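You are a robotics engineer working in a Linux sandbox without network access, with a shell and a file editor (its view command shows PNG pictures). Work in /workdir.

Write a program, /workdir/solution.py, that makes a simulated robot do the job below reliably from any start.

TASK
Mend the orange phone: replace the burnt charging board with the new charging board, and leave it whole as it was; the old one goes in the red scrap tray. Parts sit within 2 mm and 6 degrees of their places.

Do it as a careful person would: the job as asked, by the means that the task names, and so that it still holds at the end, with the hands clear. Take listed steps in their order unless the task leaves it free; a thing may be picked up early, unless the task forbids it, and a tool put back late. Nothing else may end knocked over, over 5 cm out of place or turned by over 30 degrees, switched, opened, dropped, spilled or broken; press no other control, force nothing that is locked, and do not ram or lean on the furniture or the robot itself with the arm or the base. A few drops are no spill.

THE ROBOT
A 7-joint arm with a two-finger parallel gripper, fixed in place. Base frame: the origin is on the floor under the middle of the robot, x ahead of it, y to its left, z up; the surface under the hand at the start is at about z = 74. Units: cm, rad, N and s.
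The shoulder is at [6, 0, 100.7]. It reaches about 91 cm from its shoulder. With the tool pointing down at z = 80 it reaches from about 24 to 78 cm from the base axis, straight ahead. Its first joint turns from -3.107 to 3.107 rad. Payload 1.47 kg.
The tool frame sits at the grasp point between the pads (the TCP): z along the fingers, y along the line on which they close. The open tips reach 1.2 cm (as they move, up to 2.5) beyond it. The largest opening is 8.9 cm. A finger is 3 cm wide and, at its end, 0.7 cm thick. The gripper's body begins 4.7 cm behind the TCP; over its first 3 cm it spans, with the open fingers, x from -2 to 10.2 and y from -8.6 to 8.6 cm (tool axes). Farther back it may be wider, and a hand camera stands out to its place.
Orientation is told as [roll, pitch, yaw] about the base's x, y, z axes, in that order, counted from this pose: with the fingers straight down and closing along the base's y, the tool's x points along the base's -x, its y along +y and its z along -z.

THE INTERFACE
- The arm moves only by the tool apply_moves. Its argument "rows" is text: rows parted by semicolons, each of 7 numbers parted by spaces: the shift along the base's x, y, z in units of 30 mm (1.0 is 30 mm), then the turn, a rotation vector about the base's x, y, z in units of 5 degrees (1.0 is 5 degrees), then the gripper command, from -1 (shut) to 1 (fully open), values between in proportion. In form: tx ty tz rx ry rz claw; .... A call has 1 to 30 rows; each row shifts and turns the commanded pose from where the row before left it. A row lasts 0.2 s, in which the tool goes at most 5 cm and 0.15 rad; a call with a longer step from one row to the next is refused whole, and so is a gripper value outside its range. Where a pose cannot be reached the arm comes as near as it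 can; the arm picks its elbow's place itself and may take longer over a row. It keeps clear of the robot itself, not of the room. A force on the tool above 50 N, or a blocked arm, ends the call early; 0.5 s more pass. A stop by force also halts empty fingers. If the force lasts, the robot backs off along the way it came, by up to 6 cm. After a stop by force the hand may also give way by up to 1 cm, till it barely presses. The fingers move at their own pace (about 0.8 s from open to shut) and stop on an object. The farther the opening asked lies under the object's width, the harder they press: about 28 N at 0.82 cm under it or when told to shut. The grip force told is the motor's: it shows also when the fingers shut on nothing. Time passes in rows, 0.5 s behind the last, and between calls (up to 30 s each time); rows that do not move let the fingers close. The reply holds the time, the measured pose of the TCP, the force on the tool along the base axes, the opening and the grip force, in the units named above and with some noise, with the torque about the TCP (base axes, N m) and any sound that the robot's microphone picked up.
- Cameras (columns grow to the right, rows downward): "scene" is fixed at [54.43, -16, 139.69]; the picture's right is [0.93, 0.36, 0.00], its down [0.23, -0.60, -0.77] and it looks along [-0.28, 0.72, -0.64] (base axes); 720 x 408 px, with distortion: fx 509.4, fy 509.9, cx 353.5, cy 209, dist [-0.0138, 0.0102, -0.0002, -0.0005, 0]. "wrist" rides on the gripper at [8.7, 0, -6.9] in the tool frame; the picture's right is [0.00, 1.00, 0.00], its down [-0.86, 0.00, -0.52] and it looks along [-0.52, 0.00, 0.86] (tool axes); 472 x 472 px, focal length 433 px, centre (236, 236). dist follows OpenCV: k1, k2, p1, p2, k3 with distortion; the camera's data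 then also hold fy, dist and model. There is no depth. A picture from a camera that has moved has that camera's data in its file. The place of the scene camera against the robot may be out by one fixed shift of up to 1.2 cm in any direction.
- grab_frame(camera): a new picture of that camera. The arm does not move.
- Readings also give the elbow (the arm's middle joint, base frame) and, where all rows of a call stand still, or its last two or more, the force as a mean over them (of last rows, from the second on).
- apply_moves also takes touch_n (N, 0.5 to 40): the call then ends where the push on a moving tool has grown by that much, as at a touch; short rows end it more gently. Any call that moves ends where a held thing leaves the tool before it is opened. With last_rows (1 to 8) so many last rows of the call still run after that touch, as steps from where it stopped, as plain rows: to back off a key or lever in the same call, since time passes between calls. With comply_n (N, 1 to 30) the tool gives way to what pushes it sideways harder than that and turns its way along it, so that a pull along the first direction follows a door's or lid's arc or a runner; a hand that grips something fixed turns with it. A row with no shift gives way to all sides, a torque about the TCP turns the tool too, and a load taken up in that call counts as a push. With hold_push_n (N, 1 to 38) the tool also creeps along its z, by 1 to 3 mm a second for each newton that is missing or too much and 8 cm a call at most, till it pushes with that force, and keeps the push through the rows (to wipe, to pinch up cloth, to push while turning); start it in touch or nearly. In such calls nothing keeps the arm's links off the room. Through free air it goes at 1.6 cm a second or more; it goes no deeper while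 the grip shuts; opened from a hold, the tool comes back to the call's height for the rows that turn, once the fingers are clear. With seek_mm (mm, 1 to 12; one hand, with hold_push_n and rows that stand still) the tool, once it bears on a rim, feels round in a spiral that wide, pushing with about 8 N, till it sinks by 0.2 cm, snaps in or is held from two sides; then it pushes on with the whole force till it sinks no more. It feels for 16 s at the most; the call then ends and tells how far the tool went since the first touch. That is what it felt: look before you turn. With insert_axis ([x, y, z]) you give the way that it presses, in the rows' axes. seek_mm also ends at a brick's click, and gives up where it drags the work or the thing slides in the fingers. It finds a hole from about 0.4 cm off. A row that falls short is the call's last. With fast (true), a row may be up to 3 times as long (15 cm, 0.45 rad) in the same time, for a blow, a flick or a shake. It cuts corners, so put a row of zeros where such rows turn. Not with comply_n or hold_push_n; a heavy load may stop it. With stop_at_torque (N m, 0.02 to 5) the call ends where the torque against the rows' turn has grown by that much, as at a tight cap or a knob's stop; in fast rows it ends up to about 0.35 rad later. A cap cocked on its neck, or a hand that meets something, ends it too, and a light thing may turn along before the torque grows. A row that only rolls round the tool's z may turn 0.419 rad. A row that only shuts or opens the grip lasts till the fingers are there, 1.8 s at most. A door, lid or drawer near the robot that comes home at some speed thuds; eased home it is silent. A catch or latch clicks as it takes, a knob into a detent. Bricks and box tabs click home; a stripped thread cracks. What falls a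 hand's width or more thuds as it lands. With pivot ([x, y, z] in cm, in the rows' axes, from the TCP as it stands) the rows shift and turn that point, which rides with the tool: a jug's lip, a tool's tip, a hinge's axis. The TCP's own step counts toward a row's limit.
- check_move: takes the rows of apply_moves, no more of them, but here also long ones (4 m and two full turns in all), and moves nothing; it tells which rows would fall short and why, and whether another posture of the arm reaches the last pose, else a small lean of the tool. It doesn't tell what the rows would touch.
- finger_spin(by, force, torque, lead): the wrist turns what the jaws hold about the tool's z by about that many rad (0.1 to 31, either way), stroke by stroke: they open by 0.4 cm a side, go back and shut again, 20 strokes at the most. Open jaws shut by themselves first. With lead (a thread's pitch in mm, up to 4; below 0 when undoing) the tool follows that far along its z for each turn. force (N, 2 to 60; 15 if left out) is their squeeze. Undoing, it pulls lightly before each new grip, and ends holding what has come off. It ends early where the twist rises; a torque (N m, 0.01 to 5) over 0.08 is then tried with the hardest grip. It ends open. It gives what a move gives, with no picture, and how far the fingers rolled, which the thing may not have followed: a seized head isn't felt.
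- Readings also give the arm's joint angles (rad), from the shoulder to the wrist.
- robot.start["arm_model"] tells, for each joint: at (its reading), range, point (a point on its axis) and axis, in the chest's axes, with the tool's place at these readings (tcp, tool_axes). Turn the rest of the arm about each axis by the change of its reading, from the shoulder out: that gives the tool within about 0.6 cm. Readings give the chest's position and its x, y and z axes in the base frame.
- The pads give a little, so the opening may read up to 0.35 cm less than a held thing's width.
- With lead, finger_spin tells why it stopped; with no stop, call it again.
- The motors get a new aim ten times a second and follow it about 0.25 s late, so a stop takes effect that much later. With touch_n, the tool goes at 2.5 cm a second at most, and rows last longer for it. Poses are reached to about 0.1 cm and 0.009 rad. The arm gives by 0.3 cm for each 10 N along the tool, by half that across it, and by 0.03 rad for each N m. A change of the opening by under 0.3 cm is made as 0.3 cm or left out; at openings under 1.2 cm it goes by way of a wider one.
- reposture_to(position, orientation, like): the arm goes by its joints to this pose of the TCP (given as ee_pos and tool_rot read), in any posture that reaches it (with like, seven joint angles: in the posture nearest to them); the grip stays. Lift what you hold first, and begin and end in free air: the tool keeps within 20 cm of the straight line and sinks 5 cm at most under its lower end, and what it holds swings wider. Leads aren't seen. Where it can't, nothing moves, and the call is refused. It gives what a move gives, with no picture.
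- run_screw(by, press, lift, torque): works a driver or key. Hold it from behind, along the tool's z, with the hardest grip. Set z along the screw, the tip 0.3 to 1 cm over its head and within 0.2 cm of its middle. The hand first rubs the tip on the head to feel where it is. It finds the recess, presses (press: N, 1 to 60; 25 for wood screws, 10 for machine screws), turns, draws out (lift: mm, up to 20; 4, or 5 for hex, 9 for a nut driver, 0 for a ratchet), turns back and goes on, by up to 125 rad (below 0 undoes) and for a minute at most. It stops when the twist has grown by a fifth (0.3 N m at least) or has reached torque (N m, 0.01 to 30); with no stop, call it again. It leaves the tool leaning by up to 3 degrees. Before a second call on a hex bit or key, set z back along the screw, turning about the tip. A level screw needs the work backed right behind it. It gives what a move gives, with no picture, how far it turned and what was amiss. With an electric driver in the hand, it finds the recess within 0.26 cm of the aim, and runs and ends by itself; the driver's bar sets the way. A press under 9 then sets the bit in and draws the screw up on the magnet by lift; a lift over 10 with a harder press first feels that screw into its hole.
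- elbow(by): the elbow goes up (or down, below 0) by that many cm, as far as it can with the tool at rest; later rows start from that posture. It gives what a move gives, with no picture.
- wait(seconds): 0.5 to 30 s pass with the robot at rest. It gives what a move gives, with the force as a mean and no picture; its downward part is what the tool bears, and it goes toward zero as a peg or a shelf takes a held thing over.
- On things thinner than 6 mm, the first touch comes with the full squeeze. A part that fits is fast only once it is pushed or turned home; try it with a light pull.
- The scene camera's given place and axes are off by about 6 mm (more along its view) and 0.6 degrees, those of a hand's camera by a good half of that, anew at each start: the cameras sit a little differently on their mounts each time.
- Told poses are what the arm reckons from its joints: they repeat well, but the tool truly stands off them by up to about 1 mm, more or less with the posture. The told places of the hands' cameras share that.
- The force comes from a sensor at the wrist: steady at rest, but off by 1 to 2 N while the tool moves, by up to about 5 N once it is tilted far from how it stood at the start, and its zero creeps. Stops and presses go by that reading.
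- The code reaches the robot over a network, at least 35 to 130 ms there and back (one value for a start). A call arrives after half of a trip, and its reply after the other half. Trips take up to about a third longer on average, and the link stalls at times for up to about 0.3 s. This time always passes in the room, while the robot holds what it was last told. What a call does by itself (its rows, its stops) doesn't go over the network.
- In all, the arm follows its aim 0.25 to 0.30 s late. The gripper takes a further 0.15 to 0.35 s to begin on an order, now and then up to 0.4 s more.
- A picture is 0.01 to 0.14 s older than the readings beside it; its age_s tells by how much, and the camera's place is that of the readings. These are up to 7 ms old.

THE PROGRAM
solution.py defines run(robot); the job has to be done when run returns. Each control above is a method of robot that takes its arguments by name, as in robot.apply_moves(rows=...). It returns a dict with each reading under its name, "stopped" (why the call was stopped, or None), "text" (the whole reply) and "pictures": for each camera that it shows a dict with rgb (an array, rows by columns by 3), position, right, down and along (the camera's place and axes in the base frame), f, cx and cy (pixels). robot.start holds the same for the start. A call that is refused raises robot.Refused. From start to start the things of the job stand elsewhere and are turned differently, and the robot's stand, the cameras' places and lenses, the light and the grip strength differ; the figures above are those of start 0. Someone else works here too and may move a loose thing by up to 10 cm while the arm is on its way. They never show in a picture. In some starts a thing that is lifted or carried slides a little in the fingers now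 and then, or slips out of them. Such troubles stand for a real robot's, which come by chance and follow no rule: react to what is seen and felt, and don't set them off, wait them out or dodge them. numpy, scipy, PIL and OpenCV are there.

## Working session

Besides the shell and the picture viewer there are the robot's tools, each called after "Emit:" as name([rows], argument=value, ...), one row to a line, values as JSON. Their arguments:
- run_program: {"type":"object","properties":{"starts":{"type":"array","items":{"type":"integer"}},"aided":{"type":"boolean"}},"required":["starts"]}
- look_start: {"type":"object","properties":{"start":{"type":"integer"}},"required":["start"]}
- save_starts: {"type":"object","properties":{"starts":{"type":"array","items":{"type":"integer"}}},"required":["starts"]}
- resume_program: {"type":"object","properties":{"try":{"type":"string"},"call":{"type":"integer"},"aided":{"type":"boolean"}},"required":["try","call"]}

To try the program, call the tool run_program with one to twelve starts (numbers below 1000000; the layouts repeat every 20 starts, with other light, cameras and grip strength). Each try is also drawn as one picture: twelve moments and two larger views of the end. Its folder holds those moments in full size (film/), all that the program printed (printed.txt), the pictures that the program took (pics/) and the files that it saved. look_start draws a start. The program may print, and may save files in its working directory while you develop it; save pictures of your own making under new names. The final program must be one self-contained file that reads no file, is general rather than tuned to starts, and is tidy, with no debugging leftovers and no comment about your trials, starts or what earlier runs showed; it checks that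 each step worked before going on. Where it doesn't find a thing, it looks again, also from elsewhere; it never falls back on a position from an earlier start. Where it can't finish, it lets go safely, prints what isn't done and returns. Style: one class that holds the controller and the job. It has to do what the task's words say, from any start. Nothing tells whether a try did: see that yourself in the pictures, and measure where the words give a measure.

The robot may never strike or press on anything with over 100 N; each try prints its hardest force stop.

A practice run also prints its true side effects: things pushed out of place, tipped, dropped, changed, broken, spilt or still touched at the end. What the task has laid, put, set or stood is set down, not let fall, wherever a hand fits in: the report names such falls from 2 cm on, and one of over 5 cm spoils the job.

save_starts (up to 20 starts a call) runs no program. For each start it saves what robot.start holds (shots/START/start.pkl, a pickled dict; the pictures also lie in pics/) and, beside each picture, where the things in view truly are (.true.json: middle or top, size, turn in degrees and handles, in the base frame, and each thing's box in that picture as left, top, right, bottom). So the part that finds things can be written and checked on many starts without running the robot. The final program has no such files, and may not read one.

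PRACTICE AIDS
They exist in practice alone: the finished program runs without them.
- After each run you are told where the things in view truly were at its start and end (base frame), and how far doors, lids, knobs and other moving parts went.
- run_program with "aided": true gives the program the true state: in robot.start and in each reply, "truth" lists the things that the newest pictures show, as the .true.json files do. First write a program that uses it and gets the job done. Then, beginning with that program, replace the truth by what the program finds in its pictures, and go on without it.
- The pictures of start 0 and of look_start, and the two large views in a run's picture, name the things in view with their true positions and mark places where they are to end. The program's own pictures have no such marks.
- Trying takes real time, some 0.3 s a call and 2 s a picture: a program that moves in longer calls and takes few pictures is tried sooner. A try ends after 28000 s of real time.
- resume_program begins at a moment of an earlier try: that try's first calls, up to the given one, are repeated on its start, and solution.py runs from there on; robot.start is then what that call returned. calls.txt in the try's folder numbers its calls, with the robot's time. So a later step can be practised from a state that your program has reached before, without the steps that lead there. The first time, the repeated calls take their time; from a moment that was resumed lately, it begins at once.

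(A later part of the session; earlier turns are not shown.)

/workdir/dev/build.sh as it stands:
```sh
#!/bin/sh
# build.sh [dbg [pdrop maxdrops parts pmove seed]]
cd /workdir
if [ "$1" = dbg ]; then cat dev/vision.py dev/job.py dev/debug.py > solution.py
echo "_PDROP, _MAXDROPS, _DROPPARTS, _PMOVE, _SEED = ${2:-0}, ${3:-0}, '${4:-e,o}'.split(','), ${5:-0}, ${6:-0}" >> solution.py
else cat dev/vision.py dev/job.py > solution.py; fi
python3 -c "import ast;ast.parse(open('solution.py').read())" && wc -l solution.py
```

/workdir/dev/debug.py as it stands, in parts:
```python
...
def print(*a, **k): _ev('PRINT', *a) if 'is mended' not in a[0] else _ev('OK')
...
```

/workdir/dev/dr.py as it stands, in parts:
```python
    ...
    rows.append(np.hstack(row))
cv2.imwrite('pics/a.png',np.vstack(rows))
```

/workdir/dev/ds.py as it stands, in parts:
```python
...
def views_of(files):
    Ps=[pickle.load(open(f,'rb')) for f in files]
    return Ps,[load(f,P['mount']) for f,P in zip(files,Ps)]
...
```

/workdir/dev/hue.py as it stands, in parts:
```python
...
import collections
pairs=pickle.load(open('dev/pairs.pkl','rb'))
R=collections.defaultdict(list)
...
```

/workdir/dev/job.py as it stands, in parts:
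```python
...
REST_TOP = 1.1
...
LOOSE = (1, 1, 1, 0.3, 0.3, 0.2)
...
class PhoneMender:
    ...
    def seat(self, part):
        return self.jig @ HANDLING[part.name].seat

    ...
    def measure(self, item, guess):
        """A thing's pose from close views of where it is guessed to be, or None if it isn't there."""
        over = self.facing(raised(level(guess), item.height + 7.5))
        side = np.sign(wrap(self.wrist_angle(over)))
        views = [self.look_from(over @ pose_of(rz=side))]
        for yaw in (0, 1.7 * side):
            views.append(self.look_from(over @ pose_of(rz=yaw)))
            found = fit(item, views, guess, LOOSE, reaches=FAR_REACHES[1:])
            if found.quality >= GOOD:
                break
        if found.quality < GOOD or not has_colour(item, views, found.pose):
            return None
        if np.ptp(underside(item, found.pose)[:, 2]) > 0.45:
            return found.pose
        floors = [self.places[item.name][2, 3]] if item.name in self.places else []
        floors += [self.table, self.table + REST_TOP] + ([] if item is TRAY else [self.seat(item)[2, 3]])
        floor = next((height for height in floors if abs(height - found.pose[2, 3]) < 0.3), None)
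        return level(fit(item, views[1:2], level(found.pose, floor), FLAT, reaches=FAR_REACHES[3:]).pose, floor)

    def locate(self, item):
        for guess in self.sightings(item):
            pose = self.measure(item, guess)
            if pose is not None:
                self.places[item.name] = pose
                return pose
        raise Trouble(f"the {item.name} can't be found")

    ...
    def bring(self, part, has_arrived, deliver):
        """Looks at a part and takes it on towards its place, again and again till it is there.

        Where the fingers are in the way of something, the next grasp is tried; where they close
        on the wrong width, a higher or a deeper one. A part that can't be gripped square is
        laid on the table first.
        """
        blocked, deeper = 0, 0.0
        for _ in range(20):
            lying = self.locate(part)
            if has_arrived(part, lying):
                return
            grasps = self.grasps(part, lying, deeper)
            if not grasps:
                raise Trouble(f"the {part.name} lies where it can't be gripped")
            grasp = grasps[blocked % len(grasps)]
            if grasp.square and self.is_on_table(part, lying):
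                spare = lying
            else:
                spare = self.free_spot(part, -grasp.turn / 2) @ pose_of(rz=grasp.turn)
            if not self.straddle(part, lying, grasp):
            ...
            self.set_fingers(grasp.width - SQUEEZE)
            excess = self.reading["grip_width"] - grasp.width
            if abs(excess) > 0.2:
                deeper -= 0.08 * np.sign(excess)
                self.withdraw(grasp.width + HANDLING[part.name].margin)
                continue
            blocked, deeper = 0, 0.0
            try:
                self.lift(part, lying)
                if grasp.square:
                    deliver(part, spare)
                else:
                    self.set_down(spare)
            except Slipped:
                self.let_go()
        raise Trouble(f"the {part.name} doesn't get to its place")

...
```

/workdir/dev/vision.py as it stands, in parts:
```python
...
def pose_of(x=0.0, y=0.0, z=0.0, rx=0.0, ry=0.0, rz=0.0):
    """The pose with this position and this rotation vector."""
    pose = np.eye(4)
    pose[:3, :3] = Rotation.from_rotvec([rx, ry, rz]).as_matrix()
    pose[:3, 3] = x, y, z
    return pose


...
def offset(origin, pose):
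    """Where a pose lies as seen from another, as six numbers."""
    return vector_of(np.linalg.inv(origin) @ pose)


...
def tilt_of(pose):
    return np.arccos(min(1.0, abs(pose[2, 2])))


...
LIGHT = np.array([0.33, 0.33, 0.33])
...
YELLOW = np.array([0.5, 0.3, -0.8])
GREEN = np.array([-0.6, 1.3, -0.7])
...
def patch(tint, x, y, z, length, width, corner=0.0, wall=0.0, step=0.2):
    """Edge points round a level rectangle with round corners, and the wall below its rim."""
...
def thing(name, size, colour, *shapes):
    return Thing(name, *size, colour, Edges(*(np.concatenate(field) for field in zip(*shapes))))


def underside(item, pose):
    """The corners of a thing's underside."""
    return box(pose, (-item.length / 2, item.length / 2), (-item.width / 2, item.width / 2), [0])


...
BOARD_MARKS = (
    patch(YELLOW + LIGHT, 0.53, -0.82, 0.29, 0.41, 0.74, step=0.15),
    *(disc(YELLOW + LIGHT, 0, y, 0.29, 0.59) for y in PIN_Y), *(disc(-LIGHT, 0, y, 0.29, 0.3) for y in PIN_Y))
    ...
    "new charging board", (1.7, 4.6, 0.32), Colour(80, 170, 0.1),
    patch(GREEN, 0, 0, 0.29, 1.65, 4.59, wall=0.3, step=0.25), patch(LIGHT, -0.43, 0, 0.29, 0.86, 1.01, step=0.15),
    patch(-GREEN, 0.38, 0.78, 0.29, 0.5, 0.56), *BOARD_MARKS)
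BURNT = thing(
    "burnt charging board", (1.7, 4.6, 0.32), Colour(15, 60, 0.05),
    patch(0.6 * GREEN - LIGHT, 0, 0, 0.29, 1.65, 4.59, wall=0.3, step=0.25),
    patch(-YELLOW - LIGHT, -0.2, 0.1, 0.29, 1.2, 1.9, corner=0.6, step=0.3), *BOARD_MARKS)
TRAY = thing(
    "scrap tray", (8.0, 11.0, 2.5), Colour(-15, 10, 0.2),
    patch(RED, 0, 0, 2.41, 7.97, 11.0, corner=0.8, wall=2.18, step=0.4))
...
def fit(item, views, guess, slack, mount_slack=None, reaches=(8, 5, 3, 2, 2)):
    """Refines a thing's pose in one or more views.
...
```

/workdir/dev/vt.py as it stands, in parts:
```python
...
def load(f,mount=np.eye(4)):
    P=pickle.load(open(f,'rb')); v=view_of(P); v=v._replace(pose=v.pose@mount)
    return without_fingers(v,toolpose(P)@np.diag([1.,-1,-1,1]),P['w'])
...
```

View /workdir/runs/022_start14/film.png

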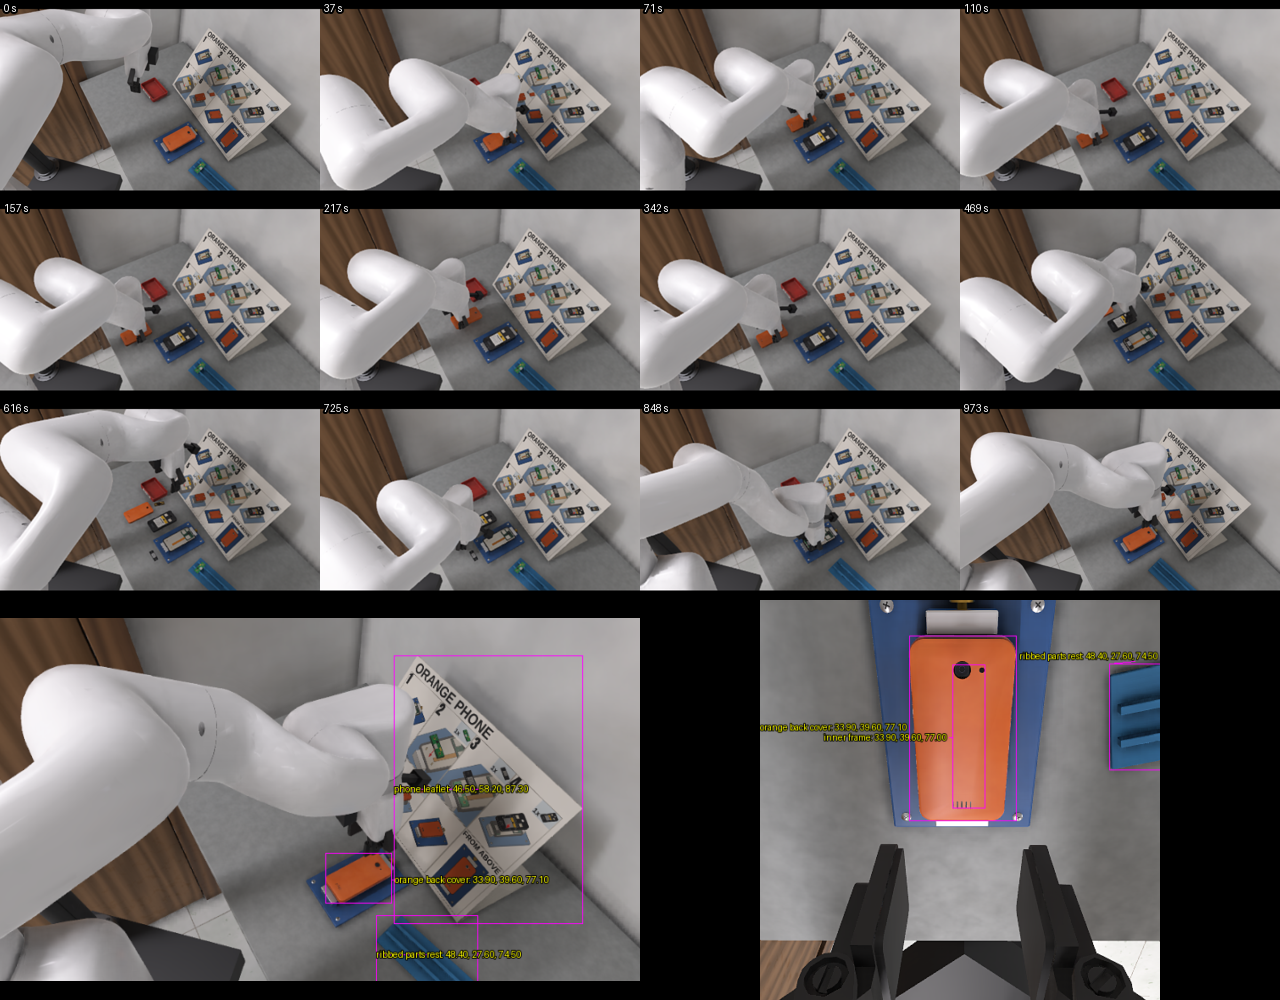

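```bash
cd /workdir && grep -h "lay_aside.*TOUCH" runs/022_start1[5-9]/log.txt runs/021*/log.txt | cut -c1-130 | awk '{print $7,$8,$13,$14}' | tr '\n' ';'; echo; awk '/^32[0-9] /{f=1} f' runs/022_start14/log.txt | grep -E "fit |search|LOCATED|EVENT|FELT|TRUE|TOUCH" | cut -c1-190 | head -70
```

```text
tip 74.14 w 5.97;tip 74.22 w 5.62;tip 74.01 w 4.21;tip 74.19 w 5.95;tip 74.17 w 5.6;tip 74.12 w 5.92;tip 74.17 w 5.6;tip 73.98 w 4.19;tip 74.64 w 5.93;tip 74.08 w 5.59;tip 74.03 w 4.21;tip 74.19 w 5.92;tip 74.09 w 5.6;tip 74.16 w 5.96;tip 74.09 w 5.64;tip 74.00 w 4.2;tip 74.17 w 5.93;tip 74.17 w 5.62;tip 74.02 w 4.21;tip 74.19 w 5.95;tip 74.13 w 5.6;tip 74.03 w 4.2;
EVENT 326 STOP travel<set_down<lay_in_tray burnt charging board [20.12, 57.53, 80.66] stopped in row 21: the held thing left t
        TRUE burnt charging board [22.1, 55.5, 74.2] 29.0 0 [74.0, 74.3]
   fit measure<locate<locate burnt charging board: [19.78 57.47 79.12] yaw -164.0 tilt 18.4 q 0.19 shown 1.00 
   fit measure<locate<locate burnt charging board: [20.07 57.57 78.44] yaw -166.2 tilt 8.7 q 0.12 shown 1.00 
   search burnt charging board: [22.42 55.76 75.11] yaw 119.2 tilt 5.6 q 0.88 shown 1.00
   search burnt charging board: [26.38 48.18 75.45] yaw -129.5 tilt 12.3 q 0.39 shown 0.99
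   fit measure<locate<locate burnt charging board: [22.06 55.49 74.18] yaw 118.9 tilt 1.5 q 0.81 shown 1.00 
   fit measure<locate<locate burnt charging board: [22.11 55.43 73.98] yaw 118.4 tilt 0.0 q 0.81 shown 1.00 
   LOCATED burnt charging board rel [ 2.76 19.64  0.  ] [22.11 55.43 73.98] yaw 118.4 tilt 0.0 err [ 0.01 -0.07 -0.06] dyaw -0.6 true tilt 0
   fit measure<locate<locate<is_in_tray scrap tray: [18.11 61.86 73.84] yaw -131.6 tilt 2.4 q 0.80 shown 1.00 
   LOCATED scrap tray rel [ 4.44 27.02 -0.14] [18.11 61.86 73.84] yaw -131.6 tilt 2.4 err [ 0.1  -0.09 -0.11] dyaw 0.4 true tilt 0
346 t571 descend<straddle<straddle [22.25, 55.45, 78.49] tip 76.29 F [-0.4, 0.4, 0.1] w 5.4 ff 0.1 q7 -0.4  TOUCH
EVENT 346 GRASP burnt charging board turn 0 shift 0.0 lean 0 BLOCKED
        TRUE red scrap tray [18.0, 62.0, 75.2] -42.0 0 [74.0, 76.5]
   fit measure<locate<locate burnt charging board: [22.12 55.43 74.09] yaw 118.6 tilt 0.5 q 0.81 shown 1.00 
   fit measure<locate<locate burnt charging board: [22.16 55.39 73.98] yaw 118.6 tilt 0.0 q 0.81 shown 1.00 
   LOCATED burnt charging board rel [ 2.77 19.57  0.  ] [22.16 55.39 73.98] yaw 118.6 tilt 0.0 err [ 0.06 -0.11 -0.06] dyaw -0.4 true tilt 0
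   fit measure<locate<locate<is_in_tray scrap tray: [18.02 62.00 73.98] yaw -132.1 tilt 0.6 q 0.80 shown 1.00 
   fit measure<locate<locate<is_in_tray scrap tray: [18.09 62.11 73.85] yaw -132.3 tilt 0.0 q 0.59 shown 1.00 
   LOCATED scrap tray rel [ 4.6  27.21 -0.14] [18.09 62.11 73.84] yaw -132.3 tilt 0.0 err [ 0.09  0.11 -0.11] dyaw -0.3 true tilt 0
360 t596 descend<straddle<straddle [22.15, 55.41, 78.99] tip 76.49 F [-0.2, -0.2, 0.8] w 2.44 ff 0.1 q7 -1.9  TOUCH
EVENT 360 GRASP burnt charging board turn 90 shift 0.0 lean 0 BLOCKED
   fit measure<locate<locate burnt charging board: [22.15 55.43 74.13] yaw 118.9 tilt 1.4 q 0.82 shown 1.00 
   fit measure<locate<locate burnt charging board: [22.22 55.34 73.98] yaw 118.4 tilt 0.0 q 0.84 shown 1.00 
   LOCATED burnt charging board rel [ 2.79 19.5   0.  ] [22.22 55.34 73.98] yaw 118.4 tilt 0.0 err [ 0.12 -0.16 -0.06] dyaw -0.6 true tilt 0
   fit measure<locate<locate<is_in_tray scrap tray: [18.01 62.06 73.98] yaw -132.1 tilt 0.6 q 0.83 shown 1.00 
   fit measure<locate<locate<is_in_tray scrap tray: [18.03 62.20 73.85] yaw -132.4 tilt 0.0 q 0.61 shown 1.00 
   LOCATED scrap tray rel [ 4.62 27.32 -0.14] [18.03 62.20 73.84] yaw -132.4 tilt 0.0 err [ 0.03  0.2  -0.11] dyaw -0.4 true tilt 0
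377 t628 descend<straddle<straddle [22.65, 54.44, 76.49] tip 74.28 F [-0.1, 0.0, 0.3] w 5.36 ff 0.3 q7 -0.4  TOUCH
EVENT 377 GRASP burnt charging board turn 0 shift 1.0 lean 0 BLOCKED
        TRUE orange back cover [14.7, 48.6, 74.5] -45.0 0 [74.0, 75.1]
   fit measure<locate<locate burnt charging board: [22.17 55.42 74.07] yaw 118.5 tilt 0.5 q 0.82 shown 1.00 
   fit measure<locate<locate burnt charging board: [22.18 55.41 73.98] yaw 118.4 tilt 0.0 q 0.84 shown 1.00 
   LOCATED burnt charging board rel [ 2.81 19.57  0.  ] [22.18 55.41 73.98] yaw 118.4 tilt 0.0 err [ 0.08 -0.09 -0.06] dyaw -0.6 true tilt 0
   fit measure<locate<locate<is_in_tray scrap tray: [17.98 62.01 73.95] yaw -132.2 tilt 0.5 q 0.83 shown 1.00 
   fit measure<locate<locate<is_in_tray scrap tray: [18.01 62.12 73.85] yaw -132.2 tilt 0.0 q 0.77 shown 1.00 
   LOCATED scrap tray rel [ 4.55 27.27 -0.14] [18.01 62.12 73.84] yaw -132.2 tilt 0.0 err [ 0.01  0.12 -0.11] dyaw -0.2 true tilt 0
391 t651 descend<straddle<straddle [21.81, 56.4, 78.67] tip 76.46 F [-0.2, -0.5, 1.4] w 5.36 ff 0.0 q7 -0.4  TOUCH
EVENT 391 GRASP burnt charging board turn 0 shift -1.0 lean 0 BLOCKED
        TRUE red scrap tray [18.0, 62.1, 75.2] -42.0 0 [74.0, 76.5]
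   fit measure<locate<locate burnt charging board: [22.14 55.45 74.12] yaw 118.8 tilt 1.0 q 0.81 shown 1.00 
   fit measure<locate<locate burnt charging board: [22.19 55.40 73.98] yaw 118.4 tilt 0.0 q 0.84 shown 1.00 
   LOCATED burnt charging board rel [ 2.8  19.56  0.  ] [22.19 55.40 73.98] yaw 118.4 tilt 0.0 err [ 0.09 -0.1  -0.06] dyaw -0.6 true tilt 0
   fit measure<locate<locate<is_in_tray scrap tray: [17.98 62.09 73.98] yaw -132.2 tilt 0.5 q 0.83 shown 1.00 
   fit measure<locate<locate<is_in_tray scrap tray: [17.98 62.22 73.85] yaw -132.3 tilt 0.0 q 0.62 shown 1.00 
   LOCATED scrap tray rel [ 4.6  27.37 -0.14] [17.98 62.22 73.84] yaw -132.3 tilt 0.0 err [-0.02  0.12 -0.11] dyaw -0.3 true tilt 0
408 t682 descend<straddle<straddle [23.77, 56.26, 76.51] tip 74.01 F [-0.2, -0.1, 0.0] w 2.52 ff 0.1 q7 -1.9  TOUCH
EVENT 409 GRASP burnt charging board turn 90 shift 1.7 lean 0 ok
414 t697 descend<set_down [21.22, 34.39, 76.52] tip 74.01 F [-0.4, 0.3, 0.2] w 1.72 ff 22.5 q7 -0.2  TOUCH
        TRUE burnt charging board [21.3, 36.3, 74.2] -91.0 0 [74.0, 74.3]
        TRUE red scrap tray [17.8, 62.2, 75.2] -42.0 0 [74.0, 76.5]
   fit measure<locate<locate burnt charging board: [21.27 36.19 74.11] yaw -1.4 tilt 0.8 q 0.91 shown 1.00 
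   fit measure<locate<locate burnt charging board: [21.17 36.20 73.98] yaw -1.2 tilt 0.0 q 0.89 shown 1.00 
   LOCATED burnt charging board rel [-11.42   6.62   0.  ] [21.17 36.20 73.98] yaw -1.2 tilt 0.0 err [-0.13 -0.1  -0.06] dyaw -0.2 true tilt 0
   fit measure<locate<locate<is_in_tray scrap tray: [17.87 62.21 73.91] yaw -132.2 tilt 0.3 q 0.83 shown 1.00 
   fit measure<locate<locate<is_in_tray scrap tray: [17.84 62.32 73.85] yaw -132.5 tilt 0.0 q 0.80 shown 1.00 
   LOCATED scrap tray rel [ 4.57 27.53 -0.14] [17.84 62.32 73.84] yaw -132.5 tilt 0.0 err [ 0.04  0.12 -0.11] dyaw -0.5 true tilt 0
429 t727 descend<straddle<straddle [21.11, 36.23, 76.25] tip 74.05 F [-0.8, 0.9, 0.3] w 5.4 ff 0.2 q7 1.5  TOUCH
437 t747 descend<set_down<lay_in_tray [17.75, 62.25, 76.73] tip 74.40 F [-0.4, 0.4, 0.7] w 4.6 ff 22.8 q7 -2.1  TOUCH
        TRUE burnt charging board [17.7, 62.2, 74.6] 138.0 0 [74.4, 74.7]
   fit measure<locate<locate burnt charging board: [17.67 62.19 74.54] yaw -132.4 tilt 3.1 q 0.78 shown 1.00 
   fit measure<locate<locate burnt charging board: [17.75 62.30 74.37] yaw -132.6 tilt 0.0 q 0.84 shown 1.00 
   LOCATED burnt charging board rel [ 4.5  27.58  0.39] [17.75 62.30 74.37] yaw -132.6 tilt 0.0 err [ 0.05  0.1  -0.07] dyaw -0.6 true tilt 0
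   fit measure<locate<locate<is_in_tray scrap tray: [17.78 62.24 73.96] yaw -132.4 tilt 0.5 q 0.82 shown 1.00 
   fit measure<locate<locate<is_in_tray scrap tray: [17.81 62.29 73.85] yaw -132.4 tilt 0.0 q 0.79 shown 1.00 
   LOCATED scrap tray rel [ 4.53 27.53 -0.14] [17.81 62.29 73.84] yaw -132.4 tilt 0.0 err [ 0.01  0.09 -0.11] dyaw -0.4 true tilt 0
   search new charging board: [43.30 30.65 75.01] yaw 147.2 tilt 2.0 q 0.96 shown 1.00
   fit measure<locate<locate new charging board: [43.35 30.73 75.06] yaw 147.1 tilt 0.4 q 0.90 shown 1.00 
   fit measure<locate<locate new charging board: [43.35 30.77 75.08] yaw 147.1 tilt 0.0 q 0.89 shown 1.00 
   LOCATED new charging board rel [  0.55 -12.84   1.1 ] [43.35 30.77 75.08] yaw 147.1 tilt 0.0 err [ 0.05 -0.03 -0.06] dyaw 0.1 true tilt 0
```

```bash
cd /workdir && cat > dev/e21.py <<'EOF'
from ds import *
import collections
pairs=pickle.load(open('dev/pairs.pkl','rb'))
FAR=(16,10,6,4,2,2); LOOSE=(1,1,1,.3,.3,.2)
D=[(views_of(f)[1],t) for n,f,t in pairs if n==BURNT.name]
np.set_printoptions(precision=2,suppress=True,linewidth=150)
for L,W,z,wall,blot in ((1.65,4.59,.29,.3,1),(1.65,4.59,.29,.3,0),(1.69,4.62,.29,.3,1),(1.69,4.62,.32,.32,1),(1.72,4.64,.32,.32,1),(1.69,4.62,.32,.4,1)):
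    it=thing('b',(1.7,4.6,.32),BURNT.colour,patch(0.6*GREEN-LIGHT,0,0,z,L,W,wall=wall,step=.25),*([patch(-YELLOW - LIGHT, -0.2, 0.1, 0.29, 1.2, 1.9, corner=0.6, step=0.3)] if blot else []),*BOARD_MARKS)
    R=[]
    for V,t in D:
        g=pose_of(*t['centre'][:2],round(t['centre'][2]-.16-74,2)+74,rz=np.radians(t['yaw']+90)); F=fit(it,V,g,LOOSE,reaches=FAR)
        R.append([F.quality,*offset(g,F.pose)[:3],np.degrees(tilt_of(F.pose))])
    R=np.array(R); print(L,W,z,wall,blot,R.mean(0),R.std(0),R[:,0].min().round(2))
EOF
python3 dev/e21.py
```

```text
1.65 4.59 0.29 0.3 1 [ 0.81 -0.01 -0.01  0.05  2.28] [0.08 0.05 0.05 0.04 1.36] 0.64
1.65 4.59 0.29 0.3 0 [ 0.85 -0.02 -0.01  0.05  2.26] [0.1  0.05 0.05 0.04 1.25] 0.6
1.69 4.62 0.29 0.3 1 [ 0.81 -0.04 -0.   -0.    2.24] [0.07 0.05 0.05 0.04 1.11] 0.65
1.69 4.62 0.32 0.32 1 [ 0.79 -0.04 -0.   -0.    2.35] [0.07 0.05 0.05 0.04 1.04] 0.63
1.72 4.64 0.32 0.32 1 [ 0.78 -0.07  0.   -0.04  2.36] [0.08 0.05 0.06 0.05 1.48] 0.59
1.69 4.62 0.32 0.4 1 [ 0.77 -0.08  0.01 -0.05  2.56] [0.09 0.05 0.06 0.05 1.41] 0.58
```

```bash
cd /workdir && python3 - <<'EOF'
s=open('dev/vision.py').read()
s=s.replace("0.29, 1.65, 4.59, wall=0.3, step=0.25),\n    patch(-YELLOW","0.29, 1.67, 4.6, wall=0.3, step=0.25),\n    patch(-YELLOW")
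open('dev/vision.py','w').write(s)
s=open('dev/job.py').read()
s=s.replace('''        floors = [self.places[item.name][2, 3]] if item.name in self.places else []
        floors += [self.table, self.table + REST_TOP] + ([] if item is TRAY else [self.seat(item)[2, 3]])
''','''        floors = [self.table] + ([] if item is TRAY else [self.table + REST_TOP, self.seat(item)[2, 3]])
''')
s=s.replace('''        if np.ptp(underside(item, found.pose)[:, 2]) > 0.45:''','''        if item is not TRAY and np.ptp(underside(item, found.pose)[:, 2]) > 0.45:''')
s=s.replace('''        blocked, deeper = 0, 0.0
        for _ in range(20):
            lying = self.locate(part)
            if has_arrived(part, lying):
                return
''','''        tried_at = np.full(3, np.inf)
        for _ in range(20):
            lying = self.locate(part)
            if has_arrived(part, lying):
                return
            if np.linalg.norm(lying[:3, 3] - tried_at) > 0.6:
                blocked, deeper = 0, 0.0
            tried_at = lying[:3, 3]
''')
s=s.replace('''            blocked, deeper = 0, 0.0
            try:
                self.lift''','''            try:
                self.lift''')
open('dev/job.py','w').write(s)
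EOF
dev/build.sh dbg 0.5 4 e,o 0.15 1
```

```text
1022 solution.py
```

Emit:
run_program(starts=[20,21,22,23,24,25], aided=true)

```text
start 20: the program ran to its end; ended at 348 s after 223 calls; force stops 0; side effects: none; picture: runs/023_start20/film.png
truly, at the start (base frame, cm): new charging board middle [54.0, 29.5, 75.3], turned 39.0 degrees; orange back cover middle [41.0, 39.6, 77.1], turned -45.0 degrees; mend scrap top [25.1, 61.9, 74.4], turned -42.0 degrees; ribbed parts rest middle [57.8, 24.8, 74.5], turned -51.0 degrees
truly, at the end (base frame, cm): new charging board middle [54.0, 29.5, 75.3], turned 39.0 degrees; loudspeaker middle [33.1, 30.0, 74.2], turned -30.0 degrees; white battery middle [23.9, 47.1, 74.6], turned -44.0 degrees; inner frame middle [24.5, 47.7, 74.5], turned -44.0 degrees; orange back cover middle [32.8, 44.9, 74.5], turned -34.0 degrees; burnt charging board middle [25.1, 61.9, 74.6], turned -42.0 degrees; mend scrap top [25.1, 61.9, 74.4], turned -42.0 degrees; ribbed parts rest middle [57.8, 24.8, 74.5], turned -51.0 degrees; phone leaflet middle [54.8, 56.6, 87.3], turned -48.0 degrees; red scrap tray middle [25.1, 61.9, 75.2], turned -42.0 degrees
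31 INJECT back cover [-2.  9.]
62 INJECT inner frame [-4.6 11.8]
89 INJECT inner frame [-5.2 13.7]
104 TILTED inner frame 4 [-4.3 10.9  1. ]
115 INJECT inner frame [-6.7 20. ]
144 STOP travel<set_down<lay_aside loudspeaker [33.57, 31.94, 80.76] stopped in row 4: the held thing left th
WRONG COLOUR burnt charging board
WRONG COLOUR burnt charging board
WRONG COLOUR burnt charging board
WRONG COLOUR burnt charging board
PRINT Stopped: the burnt charging board can't be found. Not done: put the burnt board in the scrap tray, fit the new board, refit the loudspeaker, refit the inner frame, 
END baIIILbu tries 6 felt [-0.04]

start 21: the program ran to its end; ended at 457 s after 292 calls; force stops 0; side effects: none; picture: runs/023_start21/film.png
truly, at the start (base frame, cm): new charging board middle [44.1, -5.6, 75.3], turned 19.0 degrees; inner frame middle [47.0, 4.0, 77.0], turned -90.0 degrees; orange back cover middle [47.0, 4.0, 77.1], turned -90.0 degrees; mend scrap top [51.5, 31.0, 74.4], turned -87.0 degrees; ribbed parts rest middle [46.1, -11.3, 74.5], turned -71.0 degrees; phone leaflet middle [70.7, 2.0, 87.3], turned -93.0 degrees
truly, at the end (base frame, cm): white battery middle [46.2, 4.0, 77.2], turned -90.0 degrees; inner frame middle [47.0, 4.0, 77.0], turned -90.0 degrees; orange back cover middle [46.4, 8.8, 76.2], turned -90.0 degrees; burnt charging board middle [51.5, 31.1, 74.6], turned 93.0 degrees; mend scrap top [51.5, 31.0, 74.4], turned -87.0 degrees; phone leaflet middle [70.7, 2.0, 87.3], turned -93.0 degrees; ribbed parts rest middle [46.1, -11.3, 74.5], turned -71.0 degrees; red scrap tray middle [51.5, 31.0, 75.2], turned -87.0 degrees
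FAKEMOVE inner frame 2.5
142 INJECT new charging board [-3.2 -7.7]
FAKEMOVE inner frame 1.9
276 INJECT back cover [-0.3  1.1]
291 TILTED back cover 36 [-0.6  4.5  1.8]
PRINT Stopped: the back cover lies where it can't be gripped. Not done: refit the back cover.
END baILbuNNLIba tries 9 felt [-0.01, 0.04, 0.03, 0.01]

start 22: the program ran to its end; ended at 625 s after 387 calls; force stops 0; side effects: none; picture: runs/023_start22/film.png
truly, at the start (base frame, cm): new charging board middle [38.3, 26.9, 75.3], turned 14.0 degrees; orange back cover middle [37.5, 43.1, 77.1], turned -45.0 degrees; ribbed parts rest middle [39.8, 21.0, 74.5], turned -76.0 degrees
truly, at the end (base frame, cm): inner frame middle [37.5, 43.1, 77.0], turned -45.0 degrees; orange back cover middle [37.5, 43.1, 77.1], turned -45.0 degrees; burnt charging board middle [21.7, 65.6, 74.6], turned 138.0 degrees; phone leaflet middle [47.0, 64.7, 87.3], turned -42.0 degrees; ribbed parts rest middle [39.8, 21.0, 74.5], turned -76.0 degrees; red scrap tray middle [21.6, 65.4, 75.2], turned -42.0 degrees
FAKEMOVE inner frame 3.6
84 INJECT loudspeaker [-11.2  -0. ]
118 INJECT burnt charging board [-2.4  6.5]
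133 TILTED burnt charging board 16 [-3.6  6.1  0.7]
146 GRASP burnt charging board turn 90 shift -0.0 lean 2 ok
149 INJECT burnt charging board [-6.9  5.1]
164 TILTED burnt charging board 17 [-5.   5.8  0.7]
176 GRASP burnt charging board turn 90 shift -0.0 lean 5 ok
179 INJECT burnt charging board [-14.1   2.9]
266 MOVED loudspeaker ([30.0, 35.8, 74.2], -47.0, 0) -> ([24.1, 29.4, 74.2], -44.0, 0)
OK
END baILbubububuNLIba tries 11 felt [-0.02, 0.05, 0.04, 0.04, 0.03]

start 23: the program ran to its end; ended at 364 s after 209 calls; force stops 0; side effects: none; picture: runs/023_start23/film.png
truly, at the start (base frame, cm): new charging board middle [33.0, 26.8, 75.3], turned 54.0 degrees; orange back cover middle [30.4, 43.1, 77.1], turned -45.0 degrees; mend scrap top [14.5, 65.4, 74.4], turned -42.0 degrees; ribbed parts rest middle [37.9, 23.3, 74.5], turned -36.0 degrees
truly, at the end (base frame, cm): 
55 INJECT inner frame [-4.5  3.5]
70 TILTED inner frame 4 [-2.5  1.8  3.1]
102 INJECT loudspeaker [-11.4  -0.1]
139 INJECT burnt charging board [-3.6  3.3]
PRINT Stopped: the burnt charging board can't be found. Not done: put the burnt board in the scrap tray, fit the new board, refit the loudspeaker, refit the inner frame, 
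END baIILbu tries 5 felt [-0.07]

start 24: the program ran to its end; ended at 533 s after 359 calls; force stops 0; side effects: none; picture: runs/023_start24/film.png
truly, at the start (base frame, cm): new charging board middle [34.3, 23.6, 75.3], turned 28.0 degrees; inner frame middle [33.9, 39.6, 77.0], turned -45.0 degrees; orange back cover middle [33.9, 39.6, 77.1], turned -45.0 degrees; mend scrap top [18.0, 61.9, 74.4], turned -42.0 degrees; ribbed parts rest middle [37.1, 18.3, 74.5], turned -62.0 degrees; phone leaflet middle [49.8, 54.0, 87.3], turned -45.0 degrees; red scrap tray middle [18.0, 61.9, 75.2], turned -42.0 degrees
truly, at the end (base frame, cm): new charging board middle [34.3, 23.6, 75.3], turned 28.0 degrees; loudspeaker middle [29.4, 34.7, 76.7], turned -41.0 degrees; white battery middle [15.4, 36.9, 74.6], turned -45.0 degrees; inner frame middle [16.0, 37.5, 74.5], turned -45.0 degrees; orange back cover middle [26.9, 45.1, 74.5], turned -45.0 degrees; burnt charging board middle [30.7, 36.3, 76.8], turned -44.0 degrees; mend scrap top [18.0, 61.9, 74.4], turned -42.0 degrees; ribbed parts rest middle [37.1, 18.3, 74.5], turned -62.0 degrees; phone leaflet middle [49.8, 54.0, 87.3], turned -45.0 degrees; red scrap tray middle [18.0, 61.9, 75.2], turned -42.0 degrees
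30 INJECT back cover [-1.  11.5]
77 INJECT loudspeaker [-8. -0.]
PRINT Stopped: the loudspeaker doesn't get to its place. Not done: take out the loudspeaker, put the burnt board in the scrap tray, fit the new board, refit the loudspeak
END baIL tries 22 felt [-0.02]

start 25: the program ran to its end; ended at 705 s after 475 calls; force stops 0; side effects: none; picture: runs/023_start25/film.png
truly, at the start (base frame, cm): new charging board middle [46.3, 22.3, 75.3], turned 43.0 degrees; orange back cover middle [41.0, 32.5, 77.1], turned -45.0 degrees; mend scrap top [25.1, 54.8, 74.4], turned -42.0 degrees; red scrap tray middle [25.1, 54.8, 75.2], turned -42.0 degrees
truly, at the end (base frame, cm): inner frame middle [41.0, 32.5, 77.0], turned -46.0 degrees; orange back cover middle [41.0, 32.5, 77.1], turned -45.0 degrees; phone leaflet middle [60.3, 44.1, 87.3], turned -36.0 degrees; ribbed parts rest middle [50.4, 18.0, 74.5], turned -47.0 degrees; red scrap tray middle [25.1, 54.8, 75.2], turned -42.0 degrees
53 INJECT inner frame [-9.3  7.4]
68 TILTED inner frame 9 [-8.1  6.2  0.9]
78 GRASP inner frame turn 0 shift 0.0 lean 0 ok
81 INJECT inner frame [-12.7  12.8]
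96 TILTED inner frame 6 [-10.9  10.5   0.6]
107 GRASP inner frame turn 0 shift 0.0 lean 2 ok
218 INJECT loudspeaker [-4.6  0. ]
225 MISLOCATED loudspeaker [0.77 0.69 1.24]
225 TILTED loudspeaker 23 [-4.9 -0.1  4. ]
233 GRASP loudspeaker turn -2 shift 0.0 lean 3 ok
241 TILTED loudspeaker 23 [-5.9 -0.1  2.8]
250 GRASP loudspeaker turn -0 shift 0.0 lean 0 ok
257 TILTED loudspeaker 22 [-5.9 -0.1  2.7]
265 GRASP loudspeaker turn 0 shift 0.0 lean 0 ok
272 TILTED loudspeaker 22 [-6.  -0.1  2.7]
279 GRASP loudspeaker turn 0 shift 0.0 lean 0 ok
286 TILTED loudspeaker 21 [-6.  -0.1  2.7]
293 GRASP loudspeaker turn 0 shift -0.0 lean 0 ok
391 INJECT back cover [-0.3  3.4]
406 TILTED back cover 7 [-0.4  8.4  0.4]
OK
END baIIILbuNLLLIbababa tries 18 felt [0.05, 0.05, -0.01, 0.01, -0.02]
```

```bash
cd /workdir && grep -B6 -m1 "WRONG" runs/023_start20/log.txt | cut -c1-170; echo; grep -A22 "INJECT burnt" runs/023_start23/log.txt | grep -E "PIC|fit|search|TRUE|EVENT"| cut -c1-170; echo;  grep -A60 "INJECT loud" runs/023_start24/log.txt | cut -c1-170
```

```text
183 t281 travel<measure<locate<locate [25.2, 61.77, 82.13] tip 80.91 F [0.0, -0.1, -0.1] w 8.87 ff 0.0 q7 -0.7  
184 PIC measure<locate<locate
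        TRUE burnt charging board [25.1, 61.9, 74.6] -42.0 0 [74.4, 74.7]
185 t283 travel<measure<locate<locate [25.2, 61.77, 82.11] tip 80.89 F [0.2, -0.3, -0.2] w 8.87 ff 0.0 q7 0.2  
186 PIC measure<locate<locate
   fit measure<locate<locate burnt charging board: [25.21 61.81 74.47] yaw 47.9 tilt 1.3 q 0.70 shown 1.00 
EVENT WRONG COLOUR burnt charging board

EVENT 139 INJECT burnt charging board [-3.6  3.3]
144 PIC measure<locate<locate
146 PIC measure<locate<locate
   fit measure<locate<locate burnt charging board: [25.37 43.31 79.52] yaw 74.4 tilt 9.7 q 0.11 shown 1.00 
148 PIC measure<locate<locate
   fit measure<locate<locate burnt charging board: [25.24 43.16 79.15] yaw 71.8 tilt 3.3 q 0.10 shown 1.00 
150 PIC sightings<locate<locate
   search burnt charging board: [27.82 42.03 76.78] yaw -127.7 tilt 1.9 q 0.53 shown 1.00
152 PIC measure<locate<locate
154 PIC measure<locate<locate
   fit measure<locate<locate burnt charging board: [27.75 41.94 76.69] yaw -127.2 tilt 1.2 q 0.45 shown 1.00 
156 PIC measure<locate<locate
   fit measure<locate<locate burnt charging board: [27.74 41.94 76.69] yaw -127.0 tilt 1.1 q 0.46 shown 1.00 

EVENT 77 INJECT loudspeaker [-8. -0.]
78 t119 set_fingers<travel<set_down<lay_aside [28.22, 33.91, 80.83] tip 78.37 F [0.1, 0.3, 0.1] w 3.31 ff 0.0 q7 0.2  
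79 t121 set_fingers<withdraw<let_go [28.22, 33.91, 80.83] tip 78.59 F [0.0, 0.3, 0.1] w 5.2 ff 0.1 q7 0.2  
80 t122 withdraw<let_go [28.21, 33.91, 82.03] tip 79.79 F [-0.4, 0.0, 0.0] w 5.2 ff 0.1 q7 0.2  
81 t124 travel<measure<locate<locate [28.14, 33.85, 86.35] tip 85.14 F [-0.2, 0.1, 0.1] w 8.88 ff 0.0 q7 -0.8  
82 PIC measure<locate<locate
        TRUE loudspeaker [29.5, 34.7, 76.7] -42.0 3 [76.5, 76.9]
        TRUE burnt charging board [30.7, 36.3, 76.8] -45.0 0 [76.6, 77.0]
83 t126 travel<measure<locate<locate [28.14, 33.86, 86.34] tip 85.13 F [-0.3, 0.1, 0.1] w 8.88 ff 0.0 q7 0.2  
84 PIC measure<locate<locate
   fit measure<locate<locate loudspeaker: [28.90 34.52 78.26] yaw 48.8 tilt 71.8 q 0.24 shown 1.00 
85 t130 travel<measure<locate<locate [28.12, 33.85, 86.32] tip 85.11 F [-0.2, 0.3, 0.1] w 8.88 ff 0.1 q7 -1.5  
86 PIC measure<locate<locate
   fit measure<locate<locate loudspeaker: [29.13 33.54 77.21] yaw 63.8 tilt 48.2 q 0.12 shown 1.00 
87 t133 travel<sightings<locate<locate [29.6, 35.21, 91.1] tip 89.89 F [-0.3, 0.1, 0.1] w 8.88 ff 0.2 q7 0.2  
88 PIC sightings<locate<locate
   search loudspeaker: [29.47 34.64 76.50] yaw 47.9 tilt 1.0 q 0.90 shown 1.00
   search loudspeaker: [18.58 38.16 73.98] yaw -127.2 tilt 18.2 q 0.48 shown 1.00
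   search loudspeaker: [21.73 39.82 76.35] yaw -1.3 tilt 10.8 q 0.31 shown 1.00
89 t138 travel<measure<locate<locate [29.51, 34.61, 84.45] tip 83.24 F [-0.3, 0.1, 0.2] w 8.88 ff 0.0 q7 -0.9  
90 PIC measure<locate<locate
91 t141 travel<measure<locate<locate [29.52, 34.64, 84.5] tip 83.29 F [0.0, 0.1, 0.2] w 8.88 ff 0.1 q7 0.1  
92 PIC measure<locate<locate
   fit measure<locate<locate loudspeaker: [29.50 34.64 76.49] yaw 47.7 tilt 3.3 q 0.86 shown 1.00 
   fit measure<locate<locate loudspeaker: [29.47 34.63 76.49] yaw 48.4 tilt 0.0 q 0.91 shown 1.00 
   LOCATED loudspeaker rel [-6.58 -0.37  2.5 ] [29.47 34.63 76.49] yaw 48.4 tilt 0.0 err [-0.03 -0.07 -0.03] dyaw 0.4 true tilt 3
93 t143 travel<free_spot [26.82, 46.58, 101.06] tip 99.85 F [0.0, 0.3, -0.1] w 8.88 ff 0.1 q7 0.4  
94 PIC free_spot
95 t145 travel<straddle<straddle [29.5, 34.55, 82.2] tip 79.96 F [-0.1, 0.1, 0.1] w 5.2 ff 0.1 q7 0.1  
96 t147 descend<straddle<straddle [29.45, 34.58, 80.46] tip 78.22 F [-0.3, 0.1, 0.2] w 5.2 ff 0.1 q7 0.2  
97 t150 descend<straddle<straddle [29.48, 34.58, 79.53] tip 77.29 F [-0.1, 0.1, 0.2] w 5.2 ff 0.0 q7 0.2  
100 t154 descend<straddle<straddle [29.47, 34.6, 78.85] tip 76.61 F [-0.4, -0.5, 1.0] w 5.2 ff 0.1 q7 0.2  TOUCH
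103 t157 set_fingers [29.28, 34.77, 79.03] tip 76.70 F [-3.8, 1.0, 2.7] w 4.6 ff 27.8 q7 0.2  
104 t159 set_fingers<withdraw [29.28, 34.77, 79.03] tip 76.79 F [0.0, 0.0, 0.1] w 5.2 ff 0.0 q7 0.2  
105 t160 withdraw [29.5, 34.58, 81.96] tip 79.72 F [0.0, 0.0, 0.2] w 5.2 ff 0.0 q7 0.2  
106 t162 travel<measure<locate<locate [29.48, 34.62, 84.35] tip 83.14 F [-0.2, 0.0, -0.1] w 8.88 ff 0.1 q7 -0.9  
107 PIC measure<locate<locate
        TRUE loudspeaker [29.5, 34.7, 76.7] -41.0 3 [76.5, 76.9]
        TRUE burnt charging board [30.7, 36.4, 76.8] -45.0 0 [76.6, 77.0]
108 t165 travel<measure<locate<locate [29.5, 34.6, 84.32] tip 83.11 F [-0.2, -0.1, 0.2] w 8.88 ff 0.1 q7 0.1  
109 PIC measure<locate<locate
   fit measure<locate<locate loudspeaker: [29.41 34.69 76.48] yaw 48.3 tilt 3.4 q 0.87 shown 1.00 
   fit measure<locate<locate loudspeaker: [29.38 34.69 76.48] yaw 48.8 tilt 0.0 q 0.88 shown 1.00 
   LOCATED loudspeaker rel [-6.61 -0.26  2.5 ] [29.38 34.69 76.48] yaw 48.8 tilt 0.0 err [-0.12 -0.01 -0.04] dyaw -0.2 true tilt 3
110 t167 travel<free_spot [26.84, 46.66, 101.03] tip 99.82 F [-0.4, 0.0, 0.1] w 8.88 ff 0.0 q7 0.4  
111 PIC free_spot
112 t169 travel<straddle<straddle [29.4, 34.68, 82.01] tip 79.77 F [-0.3, 0.0, 0.3] w 5.2 ff 0.1 q7 0.2  
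113 t171 descend<straddle<straddle [29.39, 34.68, 80.37] tip 78.13 F [-0.1, 0.0, 0.2] w 5.2 ff 0.1 q7 0.2  
114 t174 descend<straddle<straddle [29.41, 34.67, 79.45] tip 77.21 F [-0.2, 0.1, 0.0] w 5.2 ff 0.0 q7 0.2  
115 t176 descend<straddle<straddle [29.43, 34.7, 78.79] tip 76.55 F [-0.1, 0.1, 0.5] w 5.2 ff 0.1 q7 0.2  TOUCH
117 t178 set_fingers [29.33, 34.82, 78.96] tip 76.63 F [-2.6, 1.2, 2.3] w 4.6 ff 27.9 q7 0.2  
118 t179 set_fingers<withdraw [29.31, 34.66, 78.83] tip 76.59 F [-0.2, 0.1, 0.1] w 5.2 ff 0.1 q7 0.2  
119 t181 withdraw [29.32, 34.68, 81.98] tip 79.74 F [-0.3, -0.3, -0.1] w 5.2 ff 0.1 q7 0.1  
120 t183 travel<measure<locate<locate [29.36, 34.66, 84.28] tip 83.07 F [0.0, 0.2, 0.0] w 8.88 ff 0.0 q7 -0.9  
121 PIC measure<locate<locate
        TRUE burnt charging board [30.7, 36.3, 76.8] -45.0 0 [76.6, 77.0]
122 t185 travel<measure<locate<locate [29.34, 34.68, 84.31] tip 83.10 F [-0.1, 0.1, 0.2] w 8.88 ff 0.1 q7 0.1  
123 PIC measure<locate<locate
   fit measure<locate<locate loudspeaker: [29.41 34.67 76.49] yaw 48.3 tilt 2.9 q 0.86 shown 1.00 
   fit measure<locate<locate loudspeaker: [29.40 34.67 76.49] yaw 48.7 tilt 0.0 q 0.89 shown 1.00 
   LOCATED loudspeaker rel [-6.61 -0.29  2.51] [29.40 34.67 76.49] yaw 48.7 tilt 0.0 err [-0.1  -0.03 -0.03] dyaw -0.3 true tilt 3
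```

```bash
cd /workdir && cat > dev/show.py <<'EOF'
"""show.py scale cols run/pNNN ... : montage of the program's pictures"""
import sys,pickle,cv2,numpy as np
sc=float(sys.argv[1]); cols=int(sys.argv[2]); ims=[]
for a in sys.argv[3:]:
    r,ns=a.split(':')
    for n in ns.split(','):
        im=np.asarray(pickle.load(open(f'runs/{r}/p{int(n):03d}.pkl','rb'))['rgb'])[...,::-1].copy()
        im=cv2.resize(im,(int(472*sc),int(472*sc)),interpolation=cv2.INTER_CUBIC); cv2.putText(im,f'{r}:{n}',(4,14),0,0.5,(0,255,255),1); ims.append(im)
while len(ims)%cols: ims.append(ims[0]*0)
cv2.imwrite('pics/a.png',np.vstack([np.hstack(ims[i:i+cols]) for i in range(0,len(ims),cols)]))
EOF
grep -E "PIC" runs/023_start21/log.txt | tail -3; python3 dev/show.py 1 4 023_start20:184,186 023_start23:152,154 023_start24:90,92 023_start21:289,291
```

```text
287 PIC sightings<locate<locate
289 PIC measure<locate<locate
291 PIC measure<locate<locate
```

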